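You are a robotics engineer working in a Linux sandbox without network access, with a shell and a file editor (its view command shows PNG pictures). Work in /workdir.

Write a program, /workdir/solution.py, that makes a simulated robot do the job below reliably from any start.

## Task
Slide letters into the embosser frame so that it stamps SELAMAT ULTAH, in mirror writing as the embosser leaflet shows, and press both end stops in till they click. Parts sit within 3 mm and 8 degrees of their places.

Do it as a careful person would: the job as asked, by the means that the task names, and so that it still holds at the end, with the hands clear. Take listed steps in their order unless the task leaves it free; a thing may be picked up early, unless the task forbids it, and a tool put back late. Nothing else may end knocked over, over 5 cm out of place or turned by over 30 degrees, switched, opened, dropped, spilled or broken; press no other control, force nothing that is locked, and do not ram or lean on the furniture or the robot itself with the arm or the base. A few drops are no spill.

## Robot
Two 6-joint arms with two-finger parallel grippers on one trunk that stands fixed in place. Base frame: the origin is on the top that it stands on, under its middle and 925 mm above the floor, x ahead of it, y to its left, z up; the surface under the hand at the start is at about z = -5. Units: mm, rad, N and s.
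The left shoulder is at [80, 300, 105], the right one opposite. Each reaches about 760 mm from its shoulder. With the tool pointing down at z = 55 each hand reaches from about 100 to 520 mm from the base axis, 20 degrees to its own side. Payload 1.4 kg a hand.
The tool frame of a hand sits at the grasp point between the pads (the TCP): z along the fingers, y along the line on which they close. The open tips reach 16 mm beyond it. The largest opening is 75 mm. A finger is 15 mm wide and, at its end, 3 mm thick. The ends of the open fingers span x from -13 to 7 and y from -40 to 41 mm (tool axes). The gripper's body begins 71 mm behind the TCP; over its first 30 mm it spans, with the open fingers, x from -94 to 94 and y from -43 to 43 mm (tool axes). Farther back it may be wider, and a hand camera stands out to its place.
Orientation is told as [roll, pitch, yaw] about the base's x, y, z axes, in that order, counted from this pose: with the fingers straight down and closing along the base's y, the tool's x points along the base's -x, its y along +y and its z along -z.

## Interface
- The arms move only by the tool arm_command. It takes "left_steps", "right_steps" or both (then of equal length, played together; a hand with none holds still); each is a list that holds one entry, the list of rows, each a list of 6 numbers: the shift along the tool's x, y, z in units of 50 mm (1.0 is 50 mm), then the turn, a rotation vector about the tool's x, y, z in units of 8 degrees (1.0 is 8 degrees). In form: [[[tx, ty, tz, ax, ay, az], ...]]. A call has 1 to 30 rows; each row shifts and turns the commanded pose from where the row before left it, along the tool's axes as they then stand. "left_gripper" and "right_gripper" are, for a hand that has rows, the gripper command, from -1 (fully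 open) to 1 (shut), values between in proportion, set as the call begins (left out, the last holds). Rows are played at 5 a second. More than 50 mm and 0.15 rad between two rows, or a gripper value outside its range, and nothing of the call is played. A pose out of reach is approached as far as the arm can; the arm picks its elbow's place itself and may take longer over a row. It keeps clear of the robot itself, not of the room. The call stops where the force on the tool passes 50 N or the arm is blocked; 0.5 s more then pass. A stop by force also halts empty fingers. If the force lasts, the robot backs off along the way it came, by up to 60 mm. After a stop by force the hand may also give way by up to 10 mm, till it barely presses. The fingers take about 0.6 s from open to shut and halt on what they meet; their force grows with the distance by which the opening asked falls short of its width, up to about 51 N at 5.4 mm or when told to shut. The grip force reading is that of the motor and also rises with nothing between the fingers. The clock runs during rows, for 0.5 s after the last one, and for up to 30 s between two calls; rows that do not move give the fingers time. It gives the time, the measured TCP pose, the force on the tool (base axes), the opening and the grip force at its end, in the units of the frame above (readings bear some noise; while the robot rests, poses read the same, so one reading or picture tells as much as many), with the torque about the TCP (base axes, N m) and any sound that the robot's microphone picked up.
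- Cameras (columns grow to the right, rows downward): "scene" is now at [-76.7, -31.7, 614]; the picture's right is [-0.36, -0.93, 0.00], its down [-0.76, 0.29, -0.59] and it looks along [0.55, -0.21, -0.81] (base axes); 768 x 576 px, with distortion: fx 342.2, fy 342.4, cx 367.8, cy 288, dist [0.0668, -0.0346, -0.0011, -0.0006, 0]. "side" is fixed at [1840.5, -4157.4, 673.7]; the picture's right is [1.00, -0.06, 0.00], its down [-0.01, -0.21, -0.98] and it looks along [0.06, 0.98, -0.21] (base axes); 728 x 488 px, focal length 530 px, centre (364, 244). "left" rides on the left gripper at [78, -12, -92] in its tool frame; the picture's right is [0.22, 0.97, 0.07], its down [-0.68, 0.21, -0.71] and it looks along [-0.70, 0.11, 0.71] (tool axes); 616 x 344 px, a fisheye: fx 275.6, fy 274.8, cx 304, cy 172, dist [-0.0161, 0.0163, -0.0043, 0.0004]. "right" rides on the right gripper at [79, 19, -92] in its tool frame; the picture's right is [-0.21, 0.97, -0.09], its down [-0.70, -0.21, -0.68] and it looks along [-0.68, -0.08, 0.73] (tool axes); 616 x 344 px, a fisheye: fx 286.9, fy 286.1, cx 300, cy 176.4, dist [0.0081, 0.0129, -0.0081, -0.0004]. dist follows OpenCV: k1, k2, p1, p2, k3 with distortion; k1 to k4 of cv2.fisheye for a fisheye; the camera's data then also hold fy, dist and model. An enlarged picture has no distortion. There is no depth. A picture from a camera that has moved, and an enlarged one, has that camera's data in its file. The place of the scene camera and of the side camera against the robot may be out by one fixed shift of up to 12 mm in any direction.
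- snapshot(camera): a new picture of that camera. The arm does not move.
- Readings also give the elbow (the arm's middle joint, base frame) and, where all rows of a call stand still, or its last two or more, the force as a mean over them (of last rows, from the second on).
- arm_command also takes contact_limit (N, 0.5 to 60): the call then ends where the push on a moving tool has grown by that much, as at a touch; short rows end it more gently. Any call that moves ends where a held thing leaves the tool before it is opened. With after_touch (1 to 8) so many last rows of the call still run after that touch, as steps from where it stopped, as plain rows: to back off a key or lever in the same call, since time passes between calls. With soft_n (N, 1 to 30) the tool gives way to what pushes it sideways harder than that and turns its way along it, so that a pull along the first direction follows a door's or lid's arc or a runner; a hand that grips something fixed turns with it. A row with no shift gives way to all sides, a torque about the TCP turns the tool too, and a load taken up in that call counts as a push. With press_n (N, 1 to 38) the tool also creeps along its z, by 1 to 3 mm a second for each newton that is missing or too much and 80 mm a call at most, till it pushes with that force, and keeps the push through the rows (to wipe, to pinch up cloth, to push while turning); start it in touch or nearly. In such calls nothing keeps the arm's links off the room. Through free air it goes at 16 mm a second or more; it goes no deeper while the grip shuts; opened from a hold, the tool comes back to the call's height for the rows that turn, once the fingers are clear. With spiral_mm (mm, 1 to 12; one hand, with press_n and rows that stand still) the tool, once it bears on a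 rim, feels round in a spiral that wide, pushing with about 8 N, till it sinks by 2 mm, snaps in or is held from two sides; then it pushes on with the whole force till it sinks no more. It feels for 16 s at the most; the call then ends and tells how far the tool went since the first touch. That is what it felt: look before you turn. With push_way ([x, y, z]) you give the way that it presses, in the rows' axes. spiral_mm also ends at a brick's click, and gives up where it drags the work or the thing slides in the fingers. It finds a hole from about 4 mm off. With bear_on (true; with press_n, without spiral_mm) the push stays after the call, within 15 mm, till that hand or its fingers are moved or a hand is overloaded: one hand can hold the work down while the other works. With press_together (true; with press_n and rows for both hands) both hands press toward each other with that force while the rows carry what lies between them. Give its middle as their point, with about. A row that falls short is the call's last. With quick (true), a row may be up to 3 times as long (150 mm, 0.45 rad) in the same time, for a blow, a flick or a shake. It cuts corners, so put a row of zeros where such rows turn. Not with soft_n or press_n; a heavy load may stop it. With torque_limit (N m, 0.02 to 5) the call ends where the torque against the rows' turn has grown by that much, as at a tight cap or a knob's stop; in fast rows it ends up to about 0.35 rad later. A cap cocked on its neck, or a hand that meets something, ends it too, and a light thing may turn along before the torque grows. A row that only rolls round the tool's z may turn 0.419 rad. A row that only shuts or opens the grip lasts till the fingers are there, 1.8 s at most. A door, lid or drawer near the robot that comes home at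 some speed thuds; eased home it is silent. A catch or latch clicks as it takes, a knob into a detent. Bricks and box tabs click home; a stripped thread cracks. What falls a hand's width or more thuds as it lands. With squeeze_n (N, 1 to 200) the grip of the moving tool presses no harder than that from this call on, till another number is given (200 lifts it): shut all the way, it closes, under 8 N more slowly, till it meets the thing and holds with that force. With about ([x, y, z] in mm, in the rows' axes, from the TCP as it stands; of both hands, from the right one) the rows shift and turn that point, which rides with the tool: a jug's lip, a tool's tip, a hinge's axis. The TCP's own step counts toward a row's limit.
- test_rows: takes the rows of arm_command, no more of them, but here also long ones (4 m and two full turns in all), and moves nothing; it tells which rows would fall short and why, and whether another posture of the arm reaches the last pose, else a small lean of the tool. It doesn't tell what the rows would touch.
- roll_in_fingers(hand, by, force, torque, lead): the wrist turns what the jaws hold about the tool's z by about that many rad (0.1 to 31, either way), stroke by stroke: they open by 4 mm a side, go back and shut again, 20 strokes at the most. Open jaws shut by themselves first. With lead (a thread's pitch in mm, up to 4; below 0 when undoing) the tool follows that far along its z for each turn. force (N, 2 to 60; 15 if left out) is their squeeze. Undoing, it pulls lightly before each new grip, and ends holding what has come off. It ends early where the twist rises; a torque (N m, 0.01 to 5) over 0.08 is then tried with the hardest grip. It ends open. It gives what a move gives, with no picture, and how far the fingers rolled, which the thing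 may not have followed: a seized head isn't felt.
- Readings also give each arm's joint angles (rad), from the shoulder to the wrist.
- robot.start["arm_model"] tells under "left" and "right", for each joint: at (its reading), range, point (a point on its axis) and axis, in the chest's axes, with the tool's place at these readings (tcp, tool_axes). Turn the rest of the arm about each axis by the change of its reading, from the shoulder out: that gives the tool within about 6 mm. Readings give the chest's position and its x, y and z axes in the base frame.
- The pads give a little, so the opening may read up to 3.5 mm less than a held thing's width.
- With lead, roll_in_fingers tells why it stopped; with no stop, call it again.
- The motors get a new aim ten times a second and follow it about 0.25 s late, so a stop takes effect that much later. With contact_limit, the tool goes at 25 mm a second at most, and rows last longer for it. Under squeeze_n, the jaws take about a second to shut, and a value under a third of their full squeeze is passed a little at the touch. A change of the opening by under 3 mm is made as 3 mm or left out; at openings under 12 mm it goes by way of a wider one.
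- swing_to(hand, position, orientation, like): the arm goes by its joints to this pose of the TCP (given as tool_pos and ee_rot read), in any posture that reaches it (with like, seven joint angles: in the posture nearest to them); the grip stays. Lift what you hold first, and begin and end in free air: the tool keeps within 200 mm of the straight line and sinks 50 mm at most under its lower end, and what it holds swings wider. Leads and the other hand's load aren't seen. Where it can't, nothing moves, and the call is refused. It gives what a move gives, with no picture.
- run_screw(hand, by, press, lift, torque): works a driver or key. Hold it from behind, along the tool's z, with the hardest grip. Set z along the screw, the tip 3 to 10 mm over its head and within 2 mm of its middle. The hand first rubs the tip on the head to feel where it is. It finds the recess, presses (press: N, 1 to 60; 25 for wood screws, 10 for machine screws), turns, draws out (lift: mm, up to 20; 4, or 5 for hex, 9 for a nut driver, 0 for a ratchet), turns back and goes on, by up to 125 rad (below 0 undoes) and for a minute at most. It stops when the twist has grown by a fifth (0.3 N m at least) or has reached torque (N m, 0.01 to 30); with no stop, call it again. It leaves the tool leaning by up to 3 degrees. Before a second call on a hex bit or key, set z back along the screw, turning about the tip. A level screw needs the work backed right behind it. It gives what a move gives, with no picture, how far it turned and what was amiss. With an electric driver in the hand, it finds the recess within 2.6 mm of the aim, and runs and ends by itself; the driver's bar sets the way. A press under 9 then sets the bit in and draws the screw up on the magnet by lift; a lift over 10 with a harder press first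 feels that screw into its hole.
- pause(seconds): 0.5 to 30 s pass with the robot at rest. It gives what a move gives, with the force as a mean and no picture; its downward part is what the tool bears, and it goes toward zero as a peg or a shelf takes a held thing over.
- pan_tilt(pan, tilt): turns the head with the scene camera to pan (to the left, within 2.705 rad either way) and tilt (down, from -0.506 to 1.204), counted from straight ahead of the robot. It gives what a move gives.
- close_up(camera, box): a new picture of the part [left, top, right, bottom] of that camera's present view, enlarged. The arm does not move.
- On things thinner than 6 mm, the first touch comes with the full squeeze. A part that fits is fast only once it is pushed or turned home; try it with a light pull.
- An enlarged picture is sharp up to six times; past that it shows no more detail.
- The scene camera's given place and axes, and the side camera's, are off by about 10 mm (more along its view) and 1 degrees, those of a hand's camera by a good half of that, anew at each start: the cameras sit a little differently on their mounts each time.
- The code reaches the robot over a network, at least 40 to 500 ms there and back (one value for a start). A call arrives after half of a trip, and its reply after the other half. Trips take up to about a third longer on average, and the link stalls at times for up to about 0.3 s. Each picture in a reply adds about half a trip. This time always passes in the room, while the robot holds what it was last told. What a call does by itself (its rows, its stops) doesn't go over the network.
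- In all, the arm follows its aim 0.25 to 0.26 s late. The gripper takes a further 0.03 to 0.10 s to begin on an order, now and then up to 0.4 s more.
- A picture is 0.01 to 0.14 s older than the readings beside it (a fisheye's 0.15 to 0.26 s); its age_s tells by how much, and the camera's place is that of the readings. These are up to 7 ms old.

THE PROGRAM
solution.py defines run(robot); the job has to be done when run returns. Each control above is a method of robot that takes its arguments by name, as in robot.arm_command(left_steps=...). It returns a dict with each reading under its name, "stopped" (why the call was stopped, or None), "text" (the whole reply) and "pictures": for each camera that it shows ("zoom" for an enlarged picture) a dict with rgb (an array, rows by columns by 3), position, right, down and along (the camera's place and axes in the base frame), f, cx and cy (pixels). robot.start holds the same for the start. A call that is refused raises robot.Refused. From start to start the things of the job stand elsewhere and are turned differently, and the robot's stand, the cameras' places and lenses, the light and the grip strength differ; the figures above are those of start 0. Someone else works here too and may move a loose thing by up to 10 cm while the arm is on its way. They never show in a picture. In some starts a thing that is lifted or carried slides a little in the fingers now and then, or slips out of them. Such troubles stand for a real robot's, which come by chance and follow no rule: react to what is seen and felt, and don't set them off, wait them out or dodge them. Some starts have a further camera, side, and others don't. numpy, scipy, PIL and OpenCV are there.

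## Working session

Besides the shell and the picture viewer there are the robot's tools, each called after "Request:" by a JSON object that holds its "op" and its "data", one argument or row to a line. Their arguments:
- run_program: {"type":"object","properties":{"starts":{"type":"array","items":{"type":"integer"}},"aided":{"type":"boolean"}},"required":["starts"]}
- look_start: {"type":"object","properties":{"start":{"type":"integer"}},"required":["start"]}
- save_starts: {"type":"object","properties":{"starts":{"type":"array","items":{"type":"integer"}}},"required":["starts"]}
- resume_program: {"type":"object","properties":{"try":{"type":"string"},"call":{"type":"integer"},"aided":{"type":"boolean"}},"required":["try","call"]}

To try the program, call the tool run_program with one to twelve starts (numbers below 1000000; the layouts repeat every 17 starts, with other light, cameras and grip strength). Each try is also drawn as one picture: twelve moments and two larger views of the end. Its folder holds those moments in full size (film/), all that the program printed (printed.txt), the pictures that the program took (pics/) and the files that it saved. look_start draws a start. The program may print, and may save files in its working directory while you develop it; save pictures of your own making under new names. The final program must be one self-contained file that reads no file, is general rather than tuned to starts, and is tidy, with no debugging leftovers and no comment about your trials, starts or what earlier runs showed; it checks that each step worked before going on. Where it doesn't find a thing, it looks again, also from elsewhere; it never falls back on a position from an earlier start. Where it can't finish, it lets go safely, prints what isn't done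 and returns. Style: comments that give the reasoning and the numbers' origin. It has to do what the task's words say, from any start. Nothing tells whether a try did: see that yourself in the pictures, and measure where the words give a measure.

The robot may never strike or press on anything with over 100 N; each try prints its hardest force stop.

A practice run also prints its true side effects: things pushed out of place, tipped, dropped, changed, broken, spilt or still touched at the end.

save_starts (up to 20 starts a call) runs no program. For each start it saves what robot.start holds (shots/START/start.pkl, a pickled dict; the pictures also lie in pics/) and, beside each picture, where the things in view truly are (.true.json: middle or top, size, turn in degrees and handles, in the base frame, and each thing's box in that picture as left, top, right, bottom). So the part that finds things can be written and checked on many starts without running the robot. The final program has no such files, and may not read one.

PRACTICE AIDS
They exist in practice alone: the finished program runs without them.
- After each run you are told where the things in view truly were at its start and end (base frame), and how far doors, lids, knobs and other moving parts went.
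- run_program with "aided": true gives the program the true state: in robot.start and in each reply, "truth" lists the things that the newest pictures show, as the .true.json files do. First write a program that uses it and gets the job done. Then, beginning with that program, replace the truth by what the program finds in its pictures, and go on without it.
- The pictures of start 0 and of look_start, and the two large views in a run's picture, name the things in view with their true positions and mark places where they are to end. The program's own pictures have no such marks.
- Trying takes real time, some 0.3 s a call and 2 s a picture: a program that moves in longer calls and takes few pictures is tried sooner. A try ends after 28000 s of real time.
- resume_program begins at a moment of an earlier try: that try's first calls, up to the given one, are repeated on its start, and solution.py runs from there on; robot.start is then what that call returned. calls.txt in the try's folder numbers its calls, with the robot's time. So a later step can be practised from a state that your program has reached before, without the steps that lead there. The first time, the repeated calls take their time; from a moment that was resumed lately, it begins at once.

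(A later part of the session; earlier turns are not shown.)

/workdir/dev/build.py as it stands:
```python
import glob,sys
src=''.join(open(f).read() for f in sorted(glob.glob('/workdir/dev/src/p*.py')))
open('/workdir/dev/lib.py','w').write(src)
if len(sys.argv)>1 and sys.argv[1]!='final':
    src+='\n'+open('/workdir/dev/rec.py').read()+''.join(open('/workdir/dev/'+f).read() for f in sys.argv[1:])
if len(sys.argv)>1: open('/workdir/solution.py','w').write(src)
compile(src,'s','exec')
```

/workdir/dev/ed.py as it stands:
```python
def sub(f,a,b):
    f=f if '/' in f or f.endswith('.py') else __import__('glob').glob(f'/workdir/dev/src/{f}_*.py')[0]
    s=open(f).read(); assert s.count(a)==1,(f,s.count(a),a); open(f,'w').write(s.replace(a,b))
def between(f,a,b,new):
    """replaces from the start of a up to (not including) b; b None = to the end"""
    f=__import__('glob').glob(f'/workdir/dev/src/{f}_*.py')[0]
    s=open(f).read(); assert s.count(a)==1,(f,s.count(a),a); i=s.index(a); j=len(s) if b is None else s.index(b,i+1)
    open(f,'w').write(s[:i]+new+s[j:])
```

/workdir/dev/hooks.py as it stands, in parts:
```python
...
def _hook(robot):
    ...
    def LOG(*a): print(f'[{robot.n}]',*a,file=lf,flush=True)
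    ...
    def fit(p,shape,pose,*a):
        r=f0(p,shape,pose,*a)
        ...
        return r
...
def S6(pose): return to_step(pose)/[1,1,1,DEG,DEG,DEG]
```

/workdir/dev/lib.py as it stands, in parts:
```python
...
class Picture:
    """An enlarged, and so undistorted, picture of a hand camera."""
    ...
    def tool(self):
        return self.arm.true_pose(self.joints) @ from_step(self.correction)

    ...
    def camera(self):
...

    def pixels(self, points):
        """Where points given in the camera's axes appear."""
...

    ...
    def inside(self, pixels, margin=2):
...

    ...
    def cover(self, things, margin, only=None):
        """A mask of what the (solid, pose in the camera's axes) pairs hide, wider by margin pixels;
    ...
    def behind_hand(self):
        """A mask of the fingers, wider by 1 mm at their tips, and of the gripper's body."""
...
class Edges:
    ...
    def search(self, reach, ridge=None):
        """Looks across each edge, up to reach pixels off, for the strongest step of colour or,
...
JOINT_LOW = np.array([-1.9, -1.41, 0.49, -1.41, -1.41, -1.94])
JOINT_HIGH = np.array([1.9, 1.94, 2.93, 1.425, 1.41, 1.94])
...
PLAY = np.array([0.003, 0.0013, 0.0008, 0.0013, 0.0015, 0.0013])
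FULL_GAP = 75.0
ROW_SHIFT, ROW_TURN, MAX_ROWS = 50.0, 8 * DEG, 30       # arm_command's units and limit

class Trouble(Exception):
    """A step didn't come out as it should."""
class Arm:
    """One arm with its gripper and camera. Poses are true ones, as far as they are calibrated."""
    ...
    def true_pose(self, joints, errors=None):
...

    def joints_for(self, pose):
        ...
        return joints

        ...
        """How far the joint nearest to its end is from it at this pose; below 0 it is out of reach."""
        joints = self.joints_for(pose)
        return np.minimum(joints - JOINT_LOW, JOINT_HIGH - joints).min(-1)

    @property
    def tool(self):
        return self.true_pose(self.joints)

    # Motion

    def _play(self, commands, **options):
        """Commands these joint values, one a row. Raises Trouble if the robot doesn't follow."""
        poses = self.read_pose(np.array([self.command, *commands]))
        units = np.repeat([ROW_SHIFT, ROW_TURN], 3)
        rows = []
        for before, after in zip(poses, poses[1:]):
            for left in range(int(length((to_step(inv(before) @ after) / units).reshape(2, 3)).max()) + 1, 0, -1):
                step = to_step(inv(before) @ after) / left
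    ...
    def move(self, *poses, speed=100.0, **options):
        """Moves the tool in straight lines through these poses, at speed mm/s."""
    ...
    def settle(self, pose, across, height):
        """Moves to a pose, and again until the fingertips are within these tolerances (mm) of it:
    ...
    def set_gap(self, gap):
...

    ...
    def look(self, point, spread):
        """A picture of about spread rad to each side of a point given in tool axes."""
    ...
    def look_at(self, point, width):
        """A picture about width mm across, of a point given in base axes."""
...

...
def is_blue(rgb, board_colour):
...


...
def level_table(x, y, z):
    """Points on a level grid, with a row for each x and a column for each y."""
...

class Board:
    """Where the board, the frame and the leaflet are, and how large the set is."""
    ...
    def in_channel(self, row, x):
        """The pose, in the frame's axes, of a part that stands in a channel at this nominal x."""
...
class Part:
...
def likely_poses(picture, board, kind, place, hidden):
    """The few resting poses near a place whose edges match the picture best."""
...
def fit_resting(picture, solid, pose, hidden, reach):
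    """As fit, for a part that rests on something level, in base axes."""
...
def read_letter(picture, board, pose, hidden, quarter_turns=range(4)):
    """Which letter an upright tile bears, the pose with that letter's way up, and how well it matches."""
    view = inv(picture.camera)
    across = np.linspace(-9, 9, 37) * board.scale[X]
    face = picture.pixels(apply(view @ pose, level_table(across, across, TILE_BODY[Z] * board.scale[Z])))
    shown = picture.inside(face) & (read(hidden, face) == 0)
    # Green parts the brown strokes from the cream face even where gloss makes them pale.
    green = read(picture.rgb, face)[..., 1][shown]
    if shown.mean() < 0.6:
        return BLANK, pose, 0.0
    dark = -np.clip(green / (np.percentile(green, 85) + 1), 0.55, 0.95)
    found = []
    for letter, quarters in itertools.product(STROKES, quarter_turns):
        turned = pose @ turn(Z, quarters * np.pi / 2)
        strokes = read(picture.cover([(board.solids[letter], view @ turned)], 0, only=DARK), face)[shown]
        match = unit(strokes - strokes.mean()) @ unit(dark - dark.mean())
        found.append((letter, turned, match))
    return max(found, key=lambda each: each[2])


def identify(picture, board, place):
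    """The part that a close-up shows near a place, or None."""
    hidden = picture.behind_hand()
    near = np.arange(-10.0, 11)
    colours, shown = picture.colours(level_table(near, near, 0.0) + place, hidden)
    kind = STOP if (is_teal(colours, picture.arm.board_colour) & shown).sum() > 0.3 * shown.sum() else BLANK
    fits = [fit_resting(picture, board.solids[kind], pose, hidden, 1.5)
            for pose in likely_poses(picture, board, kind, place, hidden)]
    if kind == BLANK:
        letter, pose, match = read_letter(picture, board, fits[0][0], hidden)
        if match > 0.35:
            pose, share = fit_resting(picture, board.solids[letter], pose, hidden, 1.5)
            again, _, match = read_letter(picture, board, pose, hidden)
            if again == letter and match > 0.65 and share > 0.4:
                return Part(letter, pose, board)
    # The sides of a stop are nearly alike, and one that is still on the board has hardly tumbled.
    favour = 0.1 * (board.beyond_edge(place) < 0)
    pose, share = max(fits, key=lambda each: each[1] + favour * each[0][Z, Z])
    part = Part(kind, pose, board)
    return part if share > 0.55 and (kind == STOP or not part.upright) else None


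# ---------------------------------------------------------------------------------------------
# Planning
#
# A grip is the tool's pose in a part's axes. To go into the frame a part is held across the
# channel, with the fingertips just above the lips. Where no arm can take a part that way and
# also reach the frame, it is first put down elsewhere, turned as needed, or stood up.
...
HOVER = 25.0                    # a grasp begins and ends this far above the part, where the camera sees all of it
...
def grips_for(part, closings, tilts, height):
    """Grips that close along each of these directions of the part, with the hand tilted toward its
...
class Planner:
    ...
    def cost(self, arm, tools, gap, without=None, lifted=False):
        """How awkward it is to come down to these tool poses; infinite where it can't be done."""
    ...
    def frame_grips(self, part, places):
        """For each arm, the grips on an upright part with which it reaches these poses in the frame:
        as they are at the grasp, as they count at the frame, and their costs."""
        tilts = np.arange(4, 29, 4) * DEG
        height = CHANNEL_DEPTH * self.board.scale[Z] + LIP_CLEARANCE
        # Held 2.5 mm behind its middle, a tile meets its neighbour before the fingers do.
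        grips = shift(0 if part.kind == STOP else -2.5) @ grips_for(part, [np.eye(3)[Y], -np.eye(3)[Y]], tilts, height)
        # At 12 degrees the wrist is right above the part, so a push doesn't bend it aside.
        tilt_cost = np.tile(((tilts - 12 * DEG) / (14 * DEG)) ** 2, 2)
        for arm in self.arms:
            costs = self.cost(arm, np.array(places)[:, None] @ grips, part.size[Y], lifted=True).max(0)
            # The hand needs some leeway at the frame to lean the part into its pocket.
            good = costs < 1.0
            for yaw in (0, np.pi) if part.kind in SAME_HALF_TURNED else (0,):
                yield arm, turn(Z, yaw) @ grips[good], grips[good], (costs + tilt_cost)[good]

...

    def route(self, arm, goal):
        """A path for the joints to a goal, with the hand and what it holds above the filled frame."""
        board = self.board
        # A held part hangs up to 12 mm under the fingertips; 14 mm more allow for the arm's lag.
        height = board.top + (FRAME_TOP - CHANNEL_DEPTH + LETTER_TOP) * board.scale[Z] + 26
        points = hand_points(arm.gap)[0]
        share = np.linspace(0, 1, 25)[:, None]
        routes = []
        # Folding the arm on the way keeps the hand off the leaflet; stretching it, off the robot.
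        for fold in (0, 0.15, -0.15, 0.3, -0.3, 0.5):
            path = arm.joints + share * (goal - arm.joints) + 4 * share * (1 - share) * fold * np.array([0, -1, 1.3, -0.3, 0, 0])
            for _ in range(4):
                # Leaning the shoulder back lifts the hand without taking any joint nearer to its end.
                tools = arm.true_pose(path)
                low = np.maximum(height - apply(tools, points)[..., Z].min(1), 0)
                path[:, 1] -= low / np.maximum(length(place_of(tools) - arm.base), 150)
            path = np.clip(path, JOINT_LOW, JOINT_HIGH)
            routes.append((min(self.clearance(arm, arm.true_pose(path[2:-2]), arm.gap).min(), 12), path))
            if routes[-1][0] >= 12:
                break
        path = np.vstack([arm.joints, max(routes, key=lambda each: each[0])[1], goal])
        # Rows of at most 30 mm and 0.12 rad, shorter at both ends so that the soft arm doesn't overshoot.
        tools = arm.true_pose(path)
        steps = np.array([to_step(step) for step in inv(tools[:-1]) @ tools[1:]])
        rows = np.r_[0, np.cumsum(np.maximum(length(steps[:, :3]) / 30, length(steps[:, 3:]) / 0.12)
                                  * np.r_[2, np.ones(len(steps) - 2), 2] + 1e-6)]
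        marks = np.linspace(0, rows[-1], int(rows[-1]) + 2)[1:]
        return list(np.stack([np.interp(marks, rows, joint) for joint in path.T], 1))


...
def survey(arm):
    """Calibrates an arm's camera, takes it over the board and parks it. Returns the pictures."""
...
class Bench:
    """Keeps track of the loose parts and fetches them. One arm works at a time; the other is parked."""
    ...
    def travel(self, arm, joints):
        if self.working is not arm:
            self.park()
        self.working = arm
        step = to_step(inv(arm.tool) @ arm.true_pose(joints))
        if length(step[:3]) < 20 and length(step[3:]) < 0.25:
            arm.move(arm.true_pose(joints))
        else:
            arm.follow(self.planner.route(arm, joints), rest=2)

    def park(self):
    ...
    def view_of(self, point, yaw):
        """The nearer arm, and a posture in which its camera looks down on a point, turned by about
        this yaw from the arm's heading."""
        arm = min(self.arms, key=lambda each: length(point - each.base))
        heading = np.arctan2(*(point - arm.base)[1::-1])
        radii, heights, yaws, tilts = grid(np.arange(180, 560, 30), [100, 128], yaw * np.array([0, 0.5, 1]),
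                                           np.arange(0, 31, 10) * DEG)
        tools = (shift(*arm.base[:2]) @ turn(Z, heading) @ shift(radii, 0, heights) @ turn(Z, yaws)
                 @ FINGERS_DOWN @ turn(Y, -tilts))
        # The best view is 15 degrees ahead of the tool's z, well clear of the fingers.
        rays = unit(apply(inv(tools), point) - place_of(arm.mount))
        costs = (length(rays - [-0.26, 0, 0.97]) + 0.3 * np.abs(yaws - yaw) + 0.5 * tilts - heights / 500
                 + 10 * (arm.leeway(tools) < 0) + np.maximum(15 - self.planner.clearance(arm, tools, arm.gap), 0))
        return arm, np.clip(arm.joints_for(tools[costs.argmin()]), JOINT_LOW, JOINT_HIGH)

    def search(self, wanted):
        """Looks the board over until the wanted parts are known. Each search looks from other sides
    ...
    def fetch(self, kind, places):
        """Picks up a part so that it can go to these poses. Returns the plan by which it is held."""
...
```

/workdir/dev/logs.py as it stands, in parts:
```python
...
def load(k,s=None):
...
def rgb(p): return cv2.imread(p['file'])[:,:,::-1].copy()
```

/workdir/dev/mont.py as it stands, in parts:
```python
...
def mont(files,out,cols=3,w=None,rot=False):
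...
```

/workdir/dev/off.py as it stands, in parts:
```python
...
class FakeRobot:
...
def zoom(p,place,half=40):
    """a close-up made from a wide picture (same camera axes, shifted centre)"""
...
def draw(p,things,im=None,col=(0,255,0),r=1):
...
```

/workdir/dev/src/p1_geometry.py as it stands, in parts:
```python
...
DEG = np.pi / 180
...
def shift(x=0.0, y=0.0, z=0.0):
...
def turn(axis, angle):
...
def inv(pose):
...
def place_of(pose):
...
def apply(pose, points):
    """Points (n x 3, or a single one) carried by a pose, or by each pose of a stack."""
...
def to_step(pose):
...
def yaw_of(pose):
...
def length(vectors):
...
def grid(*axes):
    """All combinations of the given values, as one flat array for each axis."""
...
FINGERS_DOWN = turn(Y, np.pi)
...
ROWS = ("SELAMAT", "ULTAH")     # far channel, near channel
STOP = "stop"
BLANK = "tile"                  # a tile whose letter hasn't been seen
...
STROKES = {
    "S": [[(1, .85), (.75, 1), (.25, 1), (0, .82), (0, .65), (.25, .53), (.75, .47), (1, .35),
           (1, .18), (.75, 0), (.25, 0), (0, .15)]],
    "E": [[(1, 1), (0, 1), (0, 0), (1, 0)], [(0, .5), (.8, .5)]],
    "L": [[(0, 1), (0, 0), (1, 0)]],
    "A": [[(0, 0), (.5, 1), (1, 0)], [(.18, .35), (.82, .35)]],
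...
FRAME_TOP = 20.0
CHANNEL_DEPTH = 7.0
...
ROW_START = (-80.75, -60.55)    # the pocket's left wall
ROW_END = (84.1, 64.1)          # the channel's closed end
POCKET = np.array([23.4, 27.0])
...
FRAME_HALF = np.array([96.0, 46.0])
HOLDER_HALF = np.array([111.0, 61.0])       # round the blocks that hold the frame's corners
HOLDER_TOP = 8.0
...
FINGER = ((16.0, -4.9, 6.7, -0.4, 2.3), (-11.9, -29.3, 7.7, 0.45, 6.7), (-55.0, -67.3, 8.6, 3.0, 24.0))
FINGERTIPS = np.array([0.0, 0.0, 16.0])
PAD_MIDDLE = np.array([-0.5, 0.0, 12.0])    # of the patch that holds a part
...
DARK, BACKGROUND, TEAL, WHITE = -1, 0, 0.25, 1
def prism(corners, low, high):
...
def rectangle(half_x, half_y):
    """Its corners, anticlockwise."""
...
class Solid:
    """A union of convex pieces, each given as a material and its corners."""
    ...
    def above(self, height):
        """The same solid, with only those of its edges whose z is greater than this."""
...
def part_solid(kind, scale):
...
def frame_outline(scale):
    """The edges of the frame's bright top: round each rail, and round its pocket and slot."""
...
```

```bash
cd /workdir/dev; python - <<'E'
from ed import *
sub('p3','FULL_GAP = 75.0\n','''# N mm for each rad by which a joint trails its command, from the force readings against that lag.
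# Sideways, the fingertips thus give about 5 mm for each newton.
STIFFNESS = np.repeat([80e3, 10e3], 3)
FULL_GAP = 75.0
''')
sub('p3','''    # Motion
''','''    def pressing(self, pose, force):
        """The pose to aim at for the fingertips to stay at this one and push with a force (N, base axes)."""
        joints = self.joints_for(pose)
        tips = apply(self.true_pose(joints + 1e-4 * np.eye(7, 6)), FINGERTIPS)
        return self.true_pose(joints + (tips[:6] - tips[6]) / 1e-4 @ force / STIFFNESS)

    # Motion
''')
sub('p6','''        # Held 2.5 mm behind its middle, a tile meets its neighbour before the fingers do.
        grips = shift(0 if part.kind == STOP else -2.5) @ grips_for(part, [np.eye(3)[Y], -np.eye(3)[Y]], tilts, height)
''','''        grips = grips_for(part, [np.eye(3)[Y], -np.eye(3)[Y]], tilts, height)
''')
sub('p6','tilts = np.arange(4, 29, 4) * DEG','tilts = np.arange(0, 29, 4) * DEG')
sub('p6','''            costs = self.cost(arm, np.array(places)[:, None] @ grips, part.size[Y], lifted=True).max(0)
            # The hand needs some leeway at the frame to lean the part into its pocket.
            good = costs < 1.0
''','''            tools = np.array(places)[:, None] @ grips
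            costs = self.cost(arm, tools, part.size[Y], lifted=True).max(0)
            # The joints need some leeway to press, and the gripper's body has to clear the set letters.
            good = (costs < 1.0) & (tools[..., Z, Z] < -np.cos(32 * DEG)).all(0)
''')
sub('p6','''    def route(self, arm, goal):''','''    def pusher(self, start, end):
        """The arm, and the tool's pose from the point of touch, for the shut fingers to push along
        the x of two poses from one to the other. Only their tips may touch, as a tile that is
        pushed high up tips and jams."""
        yaws, leans, rolls = grid(np.arange(0, 360, 30) * DEG, np.arange(0, 29, 4) * DEG, np.arange(-8, 25, 8) * DEG)
        tools = turn(X, rolls) @ turn(Y, leans) @ turn(Z, yaws) @ FINGERS_DOWN
        tips, shanks = (apply(tools, [(x, y, z) for x in (back, front) for y in (-outer, outer)])
                        for z, back, front, _, outer in FINGER[:2])
        lead = tips[..., X].max(1)
        touching = tips[..., X] > lead[:, None] - 0.5
        touch = (tips * touching[..., None]).sum(1) / touching.sum(1)[:, None]
        lowest = tips[..., Z].min(1)
        tools = shift(-lead, -touch[:, Y], -lowest) @ tools
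        good = (shanks[..., X].max(1) < lead - 0.8) & (tools[:, Z, Z] < -np.cos(30 * DEG))
        tools, own_cost = tools[good], (0.3 * (touch[:, Z] - lowest) + 5 * (1 + tools[:, Z, Z]))[good]
        costs = np.array([self.cost(arm, np.array([start, end])[:, None] @ tools, 0, lifted=True).max(0) + own_cost
                          + 0.3 * np.abs(arm.joints_for(start @ tools) - arm.joints).max(1)
                          + length(place_of(arm.tool) - place_of(start)) / 300 for arm in self.arms])
        which, best = np.unravel_index(costs.argmin(), costs.shape)
        if np.isinf(costs.min()):
            raise Trouble("no arm reaches along the channel")
        return self.arms[which], tools[best]

    def route(self, arm, goal):''')
sub('p7','''        self.working = arm
        step''','''        self.working, joints = arm, np.clip(joints, JOINT_LOW, JOINT_HIGH)
        step''')
sub('p7','return arm, np.clip(arm.joints_for(tools[costs.argmin()]), JOINT_LOW, JOINT_HIGH)','return arm, arm.joints_for(tools[costs.argmin()])')
E
cat > x_ins.py <<'E'
LEAN=turn(X,9*DEG)@turn(Y,9*DEG)
def run(robot):
    try: run2(_hook(robot))
    except Exception as e:
        import traceback; LOG(traceback.format_exc()); print(repr(e))
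def run2(robot):
    arms=[Arm(robot,n) for n in('right','left')]
    board=Board([p for a in arms for p in survey(a)],arms)
    bench=Bench(board,arms); bench.search([*ROWS[0],*ROWS[1],STOP,STOP])
    seated=[]
    def sight(plan,inside,tag):
        arm=plan.arm; p=arm.look([0,0,35],0.5); tool=inv(arm.mount); sol=plan.part.solid
        others=p.behind_hand()|p.cover([(q.solid,inv(p.camera)@q.pose) for q in seated],6)
        pose,sh=fit(p,sol.above(8*board.scale[Z]) if inside else sol,tool@inv(plan.grip),p.behind_hand(),[2.5,.5,2.5,.015,.15,.015],4.,tool@shift(*PAD_MIDDLE))
        fr,sh2=fit(p,board.outline,inv(p.camera)@board.frame,others|p.cover([(sol,pose)],4),[2,2,2,.008,.008,.008],3.)
        LOG('  ',tag,round(sh,2),round(sh2,2),'slip',S6(plan.grip@arm.mount@pose),'frame',S6(inv(board.frame)@p.camera@fr)[:3],'rel',S6(inv(fr@target)@pose),'F',arm.reply[arm.name+'_ft_force'])
        return arm.mount@pose,p.camera@fr
    def placed(arm,k,at):
        me=Part(k,board.frame@at,board)
        p=arm.look_at(me.middle,150); cov=p.behind_hand()|p.cover([(q.solid,inv(p.camera)@q.pose) for q in seated+[me]],6)
        fr,sh2=fit(p,board.outline,inv(p.camera)@board.frame,cov,[2,2,2,.008,.008,.008],3.)
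        pose,sh=fit(p,me.solid.above(8*board.scale[Z]),fr@at,p.behind_hand(),[3,1,2,.03,.03,.05],3.)
        LOG('   placed',round(sh,2),round(sh2,2),S6(inv(fr@at)@pose)); return p.camera@fr
    for row,word in enumerate(ROWS):
        for i,k in enumerate((*word,STOP)):
            x0=ROW_START[row]+POCKET[X]/2
            pocket=board.in_channel(row,x0); home=pocket if k==STOP else board.in_channel(row,ROW_END[row]-10-20*i)
            d=CHANNEL_DEPTH*board.scale[Z]; target=pocket
            plan=bench.fetch(k,[board.frame@pocket,board.frame@pocket@LEAN]); arm=plan.arm
            bench.travel(arm,arm.joints_for(board.frame@pocket@shift(-2.5,2.5,d+20)@LEAN@plan.grip))
            held,frame=sight(plan,False,'high'); P=frame@pocket; G=inv(held); plan=plan._replace(grip=G)
            arm.settle(P@shift(-2.5,2.5,d+7)@LEAN@G,1.2,1.5); held,frame=sight(plan,False,'low '); P=frame@pocket
            F=lambda *f: frame[:3,:3]@f
            arm.move(P@shift(-2.5,2.5,d-1)@LEAN@G,speed=30,free=False); sight(plan,True,'down')
            z=(inv(P)@arm.tool@inv(G))[Z,3]
            arm.move(arm.pressing(P@shift(0,0,z+0.5)@LEAN@G,F(1.5,-1.5,0)),arm.pressing(P@shift(0,0,z-3.5)@G,F(.7,-.7,0)),arm.pressing(P@G,F(.3,-.3,-3)),speed=25,free=False); sight(plan,True,'in  ')
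            if k==STOP:
                for f in 6,12,20,28,36:
                    arm.move(arm.pressing(arm.tool,[0,0,-f]),speed=40,free=False,rest=2); LOG([l for l in arm.reply['text'].split('\n') if not l.startswith(('left_','right_','chest','head'))],[q for q in arm.reply if not q.startswith(('left_','right_'))]); sight(plan,True,f'press {f}')
                    if 'click' in arm.reply['text']: break
            arm.move(arm.tool,free=False); sight(plan,True,'relax')
            arm.set_gap(plan.part.size[Y]+8)
            arm.move(shift(z=HOVER)@arm.tool,speed=60,free=False)
            placed(arm,k,pocket)
            if k!=STOP:
                back=shift(-plan.part.size[X]/2,0,d+3)
                arm,T=bench.planner.pusher(board.frame@pocket@back,board.frame@home@back)
                LOG('   pusher',arm.name,Rotation.from_matrix((T@inv(FINGERS_DOWN))[:3,:3]).as_euler('XYZ',True))
                bench.travel(arm,arm.joints_for(board.frame@pocket@back@shift(-6,0,HOVER)@T)); arm.set_gap(0)
                frame=placed(arm,k,pocket)
                arm.settle(frame@pocket@back@shift(-6)@T,2,1.2)
                n=int((home-pocket)[0,3]/28)+1
                for x in np.linspace(0,(home-pocket)[0,3],n+1)[1:]:
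                    goal=frame@pocket@back@shift(x)
                    arm.move(goal@T,speed=50,free=False,rest=0); LOG('    lag',S6(inv(goal)@arm.tool@inv(T)),arm.reply[arm.name+'_ft_force'])
                    if (inv(goal)@arm.tool@inv(T))[0,3]<-10: raise Trouble('jam')
                arm.move(arm.pressing(goal@T,F(1.5,0,0)),speed=30,free=False); LOG('    end',S6(inv(goal)@arm.tool@inv(T)),arm.reply[arm.name+'_ft_force'])
                arm.move(goal@shift(-6)@T,goal@shift(-10,0,HOVER)@T,speed=60,free=False)
                placed(arm,k,home)
            seated.append(Part(k,board.frame@home,board))
    bench.park()
E
python build.py hooks.py x_ins.py
```

```text
(no output)
```

Request:
{"op": "run_program", "data": {
  "starts": [0,13,23],
  "aided": true
}}

```text
start 0: the program ran to its end; ended at 155 s after 111 calls; force stops 0; side effects: the hand isn't clear of em s0; picture: runs/011_start0/film.png
truly, at the start (base frame, mm): letter s tile middle [365.0, 113.0, 21.0], turned 98.0 degrees; letter e tile middle [179.0, -221.0, 21.0], turned -156.0 degrees; letter l tile middle [494.0, -303.0, 21.0], turned 20.0 degrees; letter a tile middle [323.0, 10.0, 21.0], turned -114.0 degrees; letter m tile middle [471.0, -45.0, 21.0], turned -31.0 degrees; letter a tile middle [205.0, -123.0, 21.0], turned 63.0 degrees; letter t tile middle [223.0, -277.0, 21.0], turned 178.0 degrees; letter u tile middle [273.0, 197.0, 21.0], turned -159.0 degrees; letter a tile middle [408.0, -390.0, 21.0], turned -45.0 degrees; letter l tile middle [483.0, -101.0, 21.0], turned -147.0 degrees; letter t tile middle [438.0, -140.0, 21.0], turned 156.0 degrees; letter h tile middle [437.0, -89.0, 21.0], turned 112.0 degrees; end stop middle [464.0,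 71.0, 19.0], turned 126.0 degrees; end stop middle [382.0, 5.0, 19.0], turned 100.0 degrees; letter f tile middle [326.0, -348.0, 21.0], turned -89.0 degrees; embosser board middle [334.0, -122.0, 7.0], turned -89.0 degrees
truly, at the end (base frame, mm): letter s tile middle [325.0, -51.0, 35.0], turned 91.0 degrees; letter e tile middle [179.0, -221.0, 21.0], turned -156.0 degrees; letter l tile middle [494.0, -303.0, 21.0], turned 20.0 degrees; letter a tile middle [323.0, 10.0, 21.0], turned -114.0 degrees; letter m tile middle [471.0, -45.0, 21.0], turned -31.0 degrees; letter a tile middle [205.0, -123.0, 21.0], turned 63.0 degrees; letter t tile middle [223.0, -277.0, 21.0], turned 178.0 degrees; letter u tile middle [273.0, 197.0, 21.0], turned -159.0 degrees; letter a tile middle [408.0, -390.0, 21.0], turned -45.0 degrees; letter l tile middle [483.0, -101.0, 21.0], turned -147.0 degrees; letter t tile middle [438.0, -140.0, 21.0], turned 156.0 degrees; letter h tile middle [437.0, -89.0, 21.0], turned 112.0 degrees; end stop middle [464.0, 71.0, 19.0], turned 126.0 degrees; end stop middle [382.0, 5.0, 19.0], turned 100.0 degrees; embosser frame middle [301.0, -123.0, 20.0], turned -89.0 degrees; embosser board middle [334.0, -122.0, 7.0], turned -89.0 degrees
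ValueError('attempt to get argmin of an empty sequence')

start 13: the program ran to its end; ended at 154 s after 100 calls; force stops 0; side effects: the hand isn't clear of em s0; picture: runs/011_start13/film.png
truly, at the start (base frame, mm): letter s tile middle [441.0, -61.0, 17.0], turned 75.0 degrees; letter e tile middle [495.0, -122.0, 17.0], turned -170.0 degrees; letter l tile middle [498.0, 344.0, 17.0], turned -121.0 degrees; letter a tile middle [486.0, -161.0, 17.0], turned 131.0 degrees; letter m tile middle [264.0, -187.0, 17.0], turned 107.0 degrees; letter a tile middle [440.0, 56.0, 17.0], turned -174.0 degrees; letter t tile middle [519.0, 190.0, 17.0], turned 166.0 degrees; letter u tile middle [272.0, 181.0, 17.0], turned -50.0 degrees; letter a tile middle [345.0, -68.0, 17.0], turned 73.0 degrees; letter l tile middle [505.0, -45.0, 17.0], turned 11.0 degrees; letter t tile middle [255.0, 43.0, 17.0], turned 80.0 degrees; letter h tile middle [325.0, 327.0, 17.0], turned 114.0 degrees; end stop middle [423.0, -180.0, 15.0], turned 15.0 degrees; end stop middle [511.0, 133.0, 15.0], turned 47.0 degrees; letter k tile middle [391.0, 255.0, 17.0], turned -95.0 degrees; letter f tile middle [360.0, -129.0, 17.0], turned -95.0 degrees
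truly, at the end (base frame, mm): letter s tile middle [382.0, 124.0, 27.0], turned 85.0 degrees; letter e tile middle [495.0, -122.0, 17.0], turned -170.0 degrees; letter l tile middle [498.0, 344.0, 17.0], turned -121.0 degrees; letter a tile middle [486.0, -161.0, 17.0], turned 131.0 degrees; letter m tile middle [264.0, -187.0, 17.0], turned 107.0 degrees; letter a tile middle [440.0, 56.0, 17.0], turned -174.0 degrees; letter t tile middle [519.0, 190.0, 17.0], turned 166.0 degrees; letter u tile middle [272.0, 181.0, 17.0], turned -50.0 degrees; letter a tile middle [345.0, -68.0, 17.0], turned 73.0 degrees; letter l tile middle [505.0, -45.0, 17.0], turned 11.0 degrees; letter t tile middle [255.0, 43.0, 17.0], turned 80.0 degrees; letter h tile middle [325.0, 327.0, 17.0], turned 114.0 degrees; end stop middle [423.0, -180.0, 15.0], turned 15.0 degrees; end stop middle [511.0, 133.0, 15.0], turned 47.0 degrees; embosser frame middle [356.0, 64.0, 16.0], turned -95.0 degrees; embosser board middle [385.0, 62.0, 7.0], turned -95.0 degrees
ValueError('attempt to get argmin of an empty sequence')

start 23: the program ran to its end; ended at 373 s after 305 calls; force stops 0; side effects: none; picture: runs/011_start23/film.png
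truly, at the start (base frame, mm): letter s tile middle [298.0, -449.0, 17.0], turned 52.0 degrees; letter e tile middle [246.0, 51.0, 17.0], turned -172.0 degrees; letter l tile middle [384.0, -285.0, 17.0], turned -52.0 degrees; letter a tile middle [487.0, -315.0, 17.0], turned 163.0 degrees; letter m tile middle [515.0, -50.0, 17.0], turned 23.0 degrees; letter a tile middle [431.0, -215.0, 17.0], turned -19.0 degrees; letter t tile middle [261.0, -367.0, 17.0], turned 16.0 degrees; letter u tile middle [414.0, -42.0, 17.0], turned 10.0 degrees; letter a tile middle [216.0, -377.0, 17.0], turned 38.0 degrees; letter l tile middle [282.0, 142.0, 17.0], turned 82.0 degrees; letter t tile middle [430.0, -148.0, 17.0], turned -33.0 degrees; letter h tile middle [414.0, -107.0, 17.0], turned -33.0 degrees; end stop middle [505.0, 29.0, 15.0], turned 21.0 degrees; end stop middle [443.0, 130.0, 15.0], turned 25.0 degrees; letter f tile middle [351.0, -328.0, 17.0], turned -91.0 degrees; embosser frame middle [335.0, -115.0, 16.0], turned -91.0 degrees
truly, at the end (base frame, mm): letter s tile middle [298.0, -449.0, 17.0], turned 52.0 degrees; letter e tile middle [246.0, 51.0, 17.0], turned -172.0 degrees; letter l tile middle [384.0, -285.0, 17.0], turned -52.0 degrees; letter a tile middle [487.0, -315.0, 17.0], turned 163.0 degrees; letter m tile middle [515.0, -50.0, 17.0], turned 23.0 degrees; letter a tile middle [431.0, -215.0, 17.0], turned -19.0 degrees; letter t tile middle [261.0, -367.0, 17.0], turned 16.0 degrees; letter u tile middle [414.0, -42.0, 17.0], turned 10.0 degrees; letter a tile middle [216.0, -377.0, 17.0], turned 38.0 degrees; letter l tile middle [282.0, 142.0, 17.0], turned 82.0 degrees; letter t tile middle [430.0, -148.0, 17.0], turned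 -33.0 degrees; letter h tile middle [414.0, -107.0, 17.0], turned -33.0 degrees; end stop middle [505.0, 29.0, 15.0], turned 21.0 degrees; end stop middle [443.0, 130.0, 15.0], turned 25.0 degrees; letter f tile middle [351.0, -328.0, 17.0], turned -91.0 degrees; top tier middle [337.0, -456.0, -151.0], turned -91.0 degrees
Trouble("the S can't be brought into a grip for the frame")
```

```bash
cd /workdir; for s in 0 13; do echo == $s; grep -v identify runs/011_start$s/dev.txt | cut -c1-220 | grep -v '^  '; done; tail -n 45 runs/011_start23/dev.txt | cut -c1-200 | head -30
```

```text
== 0
[34] board [ 281.8 -120.     5. ] -89.1 [1.075, 1.075, 1.069] leaflet 215.0 corr [0.5 0.3 0.6 0.2 0.2 0.1]
[34] right [-0.3 -0.3  1.5  4.1 -1.3  0.1] [4.3 0.3 0.1]
[34] left [ 0.1 -0.3  1.3  3.1 -1.1 -1. ] [-3.8 -0.3 -0.1]
[85] pick S right [413.   53.5  34. ] tilt 16 cost 0.7 to frame
[96]   gap 19.9
[98]    high 0.82 1.0 slip [ 3.2  0.1  2.8 -0.3 -1.7 -0.5] frame [ 1.1  0.8 -0.1] rel [ 0.2 -0.2 31.3  8.8  7.3 -0.1] F [-0.2, 0.1, 0.3]
[102]    low  0.86 0.99 slip [ 0.3 -0.1  0.3  0.1  0.2 -0.1] frame [-0.  -0.2 -0.2] rel [-1.5  3.4 15.1  9.1  9.4  0.4] F [0.2, 0.7, -2.2]
[104]    down 0.84 1.0 slip [-1.6  0.1 -0.3 -0.2  3.9  0.2] frame [-0.5 -0.9 -0.1] rel [-3.8  4.6  8.2  9.6 12.8  1.1] F [0.6, -1.3, 3.5]
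[106]    in   0.82 1.0 slip [-1.2  0.1 -0.2 -0.3  3.3  0. ] frame [ 0.2 -3.1 -1.6] rel [ 2.2 -0.2  0.6 -0.4  3.   0.1] F [-0.1, -0.5, 4.7]
[108]    relax 0.82 1.0 slip [-1.   0.1 -0.2 -0.2  3.3 -0. ] frame [ 0.1 -2.7 -0.6] rel [ 2.3 -0.2  0.7 -0.4  3.  -0. ] F [1.2, -0.5, 1.1]
[111]    placed 0.87 1.0 [ 0.2  0.2 -0.7 -0.1  2.5  1.3]
[111] Traceback (most recent call last):
ValueError: attempt to get argmin of an empty sequence

== 13
[34] board [348.9  68.    5. ] -94.3 [0.918, 0.918, 0.767] leaflet 174.0 corr [0.4 0.2 0.4 0.2 0.1 0.1]
[34] right [-0.1 -0.3  1.1  2.5 -0.7  5.4] [ 7.9 -0.7  0.9]
[34] left [-0.3 -0.5  0.4 -0.  -1.3  0.9] [-7.8  0.7 -0.9]
[79] pick S left [435.  -52.8  30.7] tilt 29 cost 2.2 to frame
[86]   gap 16.2
[88]    high 0.85 1.0 slip [-0.1  0.1  0.3 -0.2  0.5 -0.2] frame [ 2.1 -0.5 -0.1] rel [-4.3  2.8 25.1  9.3  9.9  0.5] F [0.4, 0.1, 0.9]
[91]    low  0.86 1.0 slip [-0.1 -0.   0.1 -0.1 -0.1 -0. ] frame [ 1.9 -0.2  0.5] rel [-2.2  1.1 13.2  8.5  9.   0.6] F [-0.8, -0.2, 0.6]
[93]    down 1.0 1.0 slip [ 0.8  0.1 -0.3 -0.2  0.   0.3] frame [ 2.3 -0.3  0.7] rel [-1.9  2.2  6.   8.5  9.1  1. ] F [0.1, -0.4, 2.5]
[95]    in   0.79 0.99 slip [-0.3  0.   0.1 -0.1  0.6  0.3] frame [ 2.7 -2.3 -0.6] rel [-0.4 -0.5  1.  -0.2  0.6  0.5] F [-0.8, -0.6, 4.6]
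[97]    relax 0.85 0.97 slip [-0.4  0.   0.1 -0.1  0.6  0.3] frame [ 2.8 -2.2 -0.1] rel [-0.4 -0.5  1.  -0.1  0.5  0.5] F [0.6, -0.2, 1.8]
[100]    placed 0.91 0.96 [ 1.2 -0.3  0.2 -0.1 -0.3 -0.1]
[100] Traceback (most recent call last):
ValueError: attempt to get argmin of an empty sequence

[240] identify [ 290.3 -450.4   12.7] -
[243] identify [ 291.5 -448.8   12.7] S [ 291.8 -449.1   12.8] 53 1.0
[244] identify [  89.5 -338.8   12.7] -
[245] identify [ 169.5 -380.8   12.7] -
[246] identify [  85.5 -398.8   12.7] tile [  85.1 -398.9    0.9] -180 -0.21
[248] identify [ 291.8 -449.1   12.8] -
[250] identify [ 290.4 -450.2   12.7] -
[251] identify [ 222.4 -504.2   12.7] -
[254] identify [ 290.4 -448.9   12.7] S [ 291.6 -448.7   12.9] 52 1.0
[255] identify [  88.4 -404.9   12.7] -
[257] identify [ 291.6 -448.7   12.9] -
[259] identify [ 290.  -449.4   12.7] -
[262] identify [ 290.6 -450.4   12.7] S [ 290.8 -449.5   13. ] 53 1.0
[264] identify [ 290.8 -449.5   13. ] -
[266] identify [ 289.7 -449.3   12.7] -
[269] identify [ 291.1 -448.8   12.7] S [ 291.4 -448.4   13.4] 53 1.0
[271] identify [ 291.4 -448.4   13.4] -
[273] identify [ 289.4 -449.6   12.7] -
[276] identify [ 291.7 -448.4   12.7] S [ 291.6 -448.9   12.3] 53 1.0
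[277] identify [  89.7 -338.4   12.7] -
[278] identify [ 169.7 -382.4   12.7] -
[279] identify [  87.7 -400.4   12.7] -
[281] identify [ 291.6 -448.9   12.3] -
[283] identify [ 289.  -451.    12.7] -
[286] identify [ 291.1 -448.8   12.7] S [ 291.7 -448.5   12.7] 53 1.0
[287] identify [  87.1 -402.8   12.7] -
[289] identify [ 291.7 -448.5   12.7] -
[291] identify [ 289.3 -450.5   12.7] -
[294] identify [ 290.3 -450.    12.7] S [ 291.  -449.9   12.9] 53 1.0
[296] identify [ 291.  -449.9   12.9] -
```

```bash
cd /workdir/dev; python show.py 11 23 4 400 248 250 254 246; grep -c identify ../runs/011_start23/dev.txt; head -50 ../runs/011_start23/dev.txt | cut -c1-120
```

```text
137
[34] board [ 327.3 -114.1    2.9] -91.1 [1.012, 1.012, 1.028] leaflet 200.0 corr [0.5 0.2 0.5 0.2 0.2 0.1]
[34] right [ 0.2 -0.3  0.7  1.2 -0.3 -2.4] [1.3 1.7 0.8]
[34] left [-0.2 -0.3  0.6  1.4 -1.3  0.4] [-1.1 -1.7  0.1]
[37] identify [ 481.2 -313.6   12.7] A [ 478.1 -313.7   11.8] 165 1.0
[38] identify [ 341.2 -327.6   12.7] F [ 343.  -327.    11.7] -91 1.0
[39] identify [ 291.2 -447.6   12.7] S [ 291.4 -448.1   13.5] 53 1.0
[40] identify [ 375.2 -285.6   12.7] L [ 375.9 -284.5   11.6] -51 1.0
[41] identify [ 255.2 -365.6   12.7] T [ 253.6 -366.2   12.8] 17 1.0
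[42] identify [ 207.2 -377.6   12.7] tile [ 206.9 -374.9   14.5] 38 -0.21
[47] identify [497.7  24.1  12.7] stop [497.8  29.   11.7] 21 1.0
[48] identify [ 425.7 -213.9   12.7] A [ 425.3 -213.5   11.8] -19 1.0
[49] identify [ 423.7 -147.9   12.7] T [ 423.6 -146.4   11.7] -33 1.0
[50] identify [ 407.7 -105.9   12.7] H [ 408.3 -105.1   12.1] 147 1.0
[51] identify [407.7 -49.9  12.7] U [408.  -39.2  11. ] 10 1.0
[52] identify [499.7 -53.9  12.7] M [509.9 -47.   11. ] 23 1.0
[57] identify [440.5 138.5  12.7] stop [438.  135.6  12.7] 25 1.0
[58] identify [354.5 102.5  12.7] K [354.2 101.4  13.7] -91 1.0
[59] identify [238.5  54.5  12.7] E [238.4  54.2  13.8] -172 1.0
[60] identify [222.5 162.5  12.7] -
[61] identify [222.5 218.5  12.7] -
[62] identify [222.5 188.5  12.7] -
[70] identify [273.2 143.1  12.7] L [274.2 142.7  12.3] 82 1.0
[74] identify [ 291.4 -448.1   13.5] -
[76] identify [ 290.2 -449.1   12.7] -
[78] identify [ 206.9 -374.9   14.5] A [ 206.5 -374.9   12.9] 39 1.0
[81] identify [ 292.1 -449.3   12.7] S [ 291.5 -449.    12.6] 53 1.0
[82] identify [  88.1 -337.3   12.7] -
[83] identify [ 170.1 -385.3   12.7] -
[84] identify [  84.1 -399.3   12.7] tile [  84.8 -399.1    0.9] -180 -0.21
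[86] identify [ 291.5 -449.    12.6] -
[88] identify [ 290.3 -450.3   12.7] -
[91] identify [ 290.6 -448.6   12.7] S [ 291.1 -448.7   13. ] 52 1.0
[92] identify [  86.6 -402.6   12.7] -
[94] identify [ 291.1 -448.7   13. ] -
[96] identify [ 289.3 -450.9   12.7] -
[99] identify [ 290.9 -450.5   12.7] S [ 291.  -449.7   13. ] 53 1.0
[101] identify [ 291.  -449.7   13. ] -
[103] identify [ 288.8 -450.6   12.7] -
[106] identify [ 291.9 -449.7   12.7] S [ 291.6 -448.5   13.3] 53 1.0
[107] identify [ 521.9 -307.7   12.7] -
[109] identify [ 291.6 -448.5   13.3] -
[111] identify [ 289.9 -449.9   12.7] -
[112] identify [ 223.9 -501.9   12.7] -
[115] identify [ 291.6 -448.9   12.7] S [ 291.6 -448.9   12.5] 53 1.0
[116] identify [  87.6 -400.9   12.7] tile [  85.  -398.8    1. ] -179 -0.21
[117] identify [  89.6 -338.9   12.7] -
[118] identify [ 169.6 -380.9   12.7] -
[120] identify [ 291.6 -448.9   12.5] -
[122] identify [ 290.1 -449.8   12.7] -
[125] identify [ 291.1 -449.9   12.7] S [ 291.4 -448.4   12.9] 53 1.0
```

View /workdir/view/a.png

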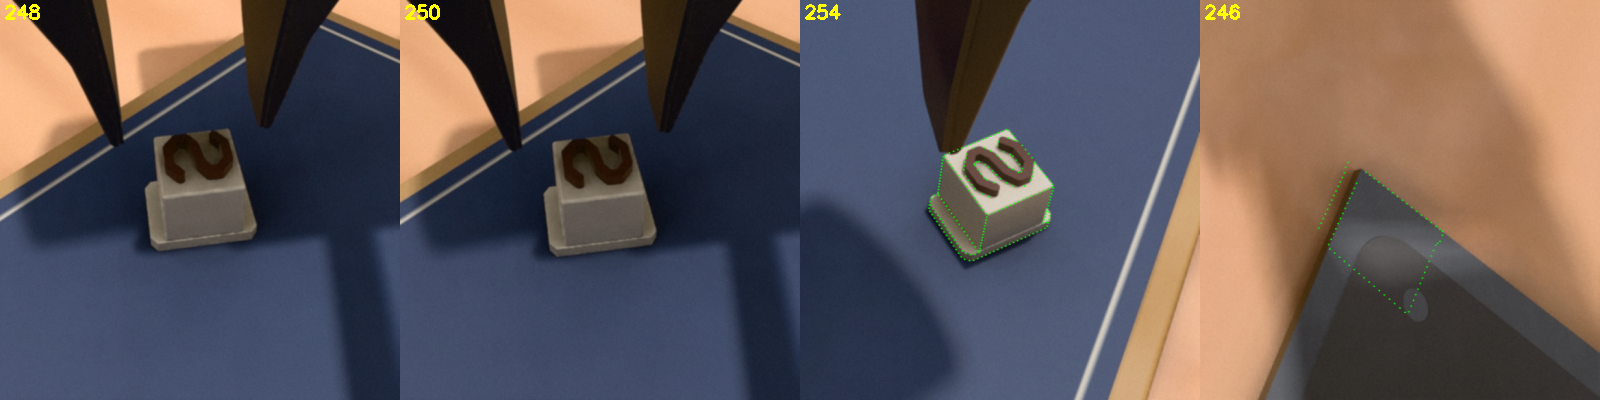

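```bash
cd /workdir/dev; cat > rp.py <<'E'
"""replay: pictures of a hooked run"""
from logs import *; from lib import *; import lib, copy
from off import FakeRobot, draw, label
class Run:
    def __init__(s,run,start):
        s.L=L=load(run,start); R=FakeRobot(L[0][3]); s.arms={n:Arm(R,n) for n in('left','right')}
        s.zoom={n:r['pictures']['zoom'] for n,name,kw,r,_ in L if name=='close_up' and 'pictures' in r}
        s.notes=[(n,kw) for n,name,kw,r,_ in L if name=='note']
        s.pn={n:kw for n,kw in s.notes if 'pic' in kw}
        s.board=B=Board.__new__(Board); B.__dict__.update(next(kw['board'] for n,kw in s.notes if 'board' in kw))
        B.outline=frame_outline(B.scale); B.solids={k:part_solid(k,B.scale) for k in (*STROKES,STOP,BLANK)}
        B.holder=Solid([(WHITE,prism(rectangle(*h),0,t)*B.scale) for h,t in((FRAME_HALF,FRAME_TOP),(HOLDER_HALF,HOLDER_TOP))])
        s.ids=[kw for n,kw in s.notes if 'place' in kw]
        s.truth={n:r['truth'] for n,name,kw,r,_ in L if r.get('truth')}
    def pic(s,n):
        kw=s.pn[n]; a=copy.copy(s.arms[kw['pic']]); a.joints,a.gap,a.errors,a.mount,a.board_colour=kw['joints'],kw['gap'],kw['errors'],kw['mount'],kw['colour']
        return Picture(dict(s.zoom[n],rgb=rgb(s.zoom[n])),a)
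def S6(pose): return to_step(pose)/[1,1,1,DEG,DEG,DEG]
E
python - <<'E'
from rp import *; from mont import mont
R=Run(11,23); ims=[]
for n in 248,74,42,246:
    p=R.pic(n); place=[k for k in R.ids if k['fit']==n][0]['place']; B=R.board; h=p.behind_hand()
    fits=[fit_resting(p,B.solids[BLANK],q,h,1.5) for q in likely_poses(p,B,BLANK,place,h)]
    print(n,[(round(f[0][2,2],1),round(yaw_of(f[0])/DEG),round(f[1],2)) for f in fits])
    l,q,m=read_letter(p,B,fits[0][0],h); q2,sh=fit_resting(p,B.solids[l],q,h,1.5); print(l,m,sh,read_letter(p,B,q2,h)[::2])
    ims.append(draw(p,[(B.solids[l],q2)])[::-1,::-1])
mont(ims,'../view/a.png',4,400)
E
```

```text
248 [(np.float64(1.0), 52, np.float64(0.81)), (np.float64(0.0), -121, np.float64(0.73)), (np.float64(1.0), 52, np.float64(0.76)), (np.float64(0.0), -152, np.float64(0.76))]
S 0.6064771286615237 0.7241379310344828 ('S', np.float64(0.6285687993540353))
74 [(np.float64(1.0), 52, np.float64(0.92)), (np.float64(0.0), -114, np.float64(0.71)), (np.float64(1.0), 142, np.float64(0.5)), (np.float64(1.0), 52, np.float64(0.91))]
S 0.586084806375502 0.8529411764705882 ('S', np.float64(0.5831195674949771))
42 [(np.float64(1.0), 38, np.float64(0.71)), (np.float64(-0.2), 38, np.float64(1.0)), (np.float64(0.0), -93, np.float64(0.94)), (np.float64(-0.0), 65, np.float64(0.73))]
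tile 0.0 0.9464285714285714 ('tile', 0.0)
246 [(np.float64(1.0), 0, np.float64(0.5)), (np.float64(-0.2), -180, np.float64(0.56)), (np.float64(0.0), 137, np.float64(0.37)), (np.float64(0.0), 148, np.float64(0.5))]
L 0.13554931655798463 0.43333333333333335 ('L', np.float64(0.13348814495983613))
```

View /workdir/view/a.png

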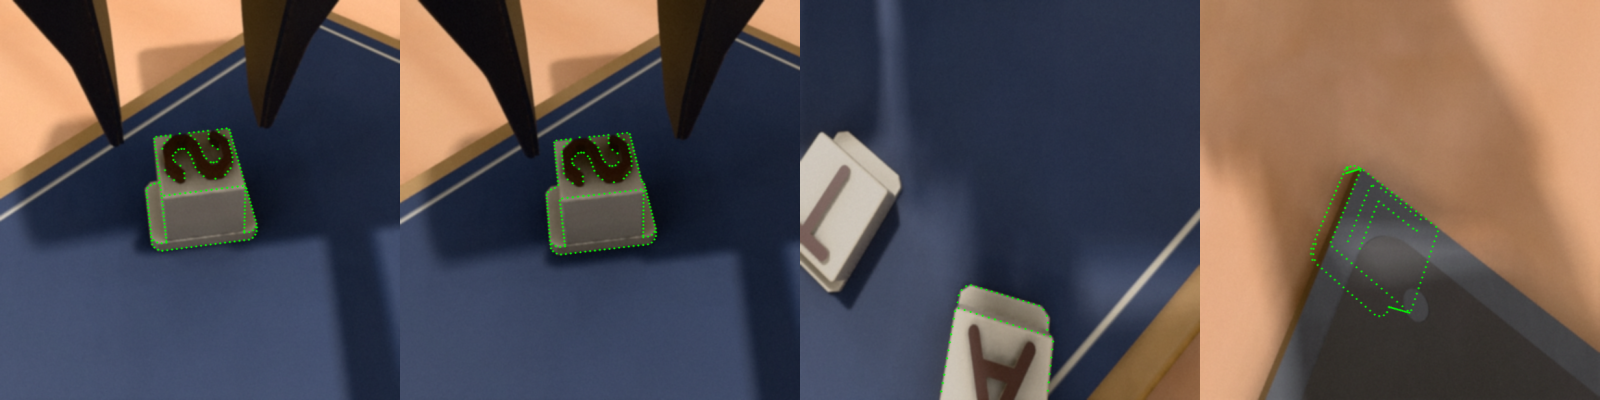

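```bash
cd /workdir/dev; python - <<'E'
from ed import *
sub('p5','''    dark = -np.clip(green / (np.percentile(green, 85) + 1), 0.55, 0.95)
''','''    dark = -np.log(np.clip(green, *np.percentile(green, [15, 75])) + 4)
''')
sub('p5','''    part = Part(kind, pose, board)
    return part if share > 0.55 and (kind == STOP or not part.upright) else None
''','''    part = Part(kind, pose, board)
    # A few edges of anything would fit a plain block, so all of it has to be in view, and in its colour.
    whole = picture.inside(picture.pixels(apply(inv(picture.camera) @ pose, part.solid.corners))).all()
    colours, shown = picture.colours(level_table(near, near, 0.0) * 0.7 + part.middle, hidden)
    cream = (colours[..., 0] > picture.arm.board_colour[0]) & ~is_blue(colours, picture.arm.board_colour)
    if share > 0.55 and whole and (kind == STOP or not part.upright and (cream & shown).mean() > 0.55):
        return part
    return None
''')
sub('p6','tools = turn(X, rolls) @ turn(Y, leans)','tools = turn(X, rolls) @ turn(Y, -leans)')
E
python build.py; cat > t_id.py <<'E'
import sys; from rp import *
rl=lib.read_letter; last=[]
def rl2(*a):
    r=rl(*a); last.append((r[0],round(r[2],2))); return r
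lib.read_letter=rl2
for arg in sys.argv[1:]:
    run,st,*mx=map(int,arg.split(':')); R=Run(run,st); ms=[]
    for k in R.ids:
        if mx and k['fit']>mx[0]: break
        last.clear(); r=lib.identify(R.pic(k['fit']),R.board,k['place']); kind=r and r.kind
        if kind in STROKES: ms.append(last[-1][1])
        if kind!=k['kind'] or (kind not in STROKES and len(last)>1): print(' ',k['fit'],k['place'],k['kind'],'->',kind,[(a,float(b)) for a,b in last])
    print(arg,np.sort(ms)[:8],np.median(ms))
E
python t_id.py 11:23:110 11:0 11:13
```

```text
  42 [ 207.18 -377.64   12.66] tile -> None [('tile', 0.0)]
  74 [ 291.36 -448.12   13.49] None -> S [('S', 0.82), ('S', 0.81)]
  76 [ 290.24 -449.14   12.66] None -> S [('S', 0.81), ('S', 0.81)]
  86 [ 291.52 -449.02   12.61] None -> S [('S', 0.81), ('S', 0.84)]
  88 [ 290.26 -450.25   12.66] None -> S [('S', 0.81), ('S', 0.84)]
  94 [ 291.09 -448.7    12.98] None -> S [('S', 0.8), ('S', 0.83)]
  96 [ 289.25 -450.88   12.66] None -> S [('S', 0.86), ('S', 0.85)]
  101 [ 290.98 -449.75   13.02] None -> S [('S', 0.82), ('S', 0.81)]
  103 [ 288.78 -450.63   12.66] None -> S [('S', 0.83), ('S', 0.85)]
  107 [ 521.85 -307.7    12.66] None -> None [('L', 0.49), ('L', 0.5)]
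  109 [ 291.64 -448.53   13.27] None -> S [('S', 0.85), ('S', 0.84)]
11:23:110 [0.76 0.81 0.81 0.81 0.83 0.84 0.84 0.84] 0.87
  77 [345.34 114.57  14.61] None -> None [('L', 0.55), ('L', 0.53)]
11:0 [0.84 0.89 0.9  0.91 0.92 0.92 0.92 0.93] 0.94
  54 [532.79 -71.58  12.28] None -> None [('L', 0.55), ('L', 0.53)]
  59 [536.17  -6.01  12.28] None -> None [('T', 0.45), ('T', 0.45)]
  61 [536.17  19.99  12.28] None -> None [('L', 0.44), ('T', 0.44)]
  62 [536.17  45.99  12.28] None -> None [('T', 0.42), ('T', 0.47)]
  64 [536.17  71.99  12.28] None -> None [('T', 0.44), ('L', 0.51)]
11:13 [0.86 0.89 0.9  0.9  0.91 0.91 0.92 0.93] 0.93
```

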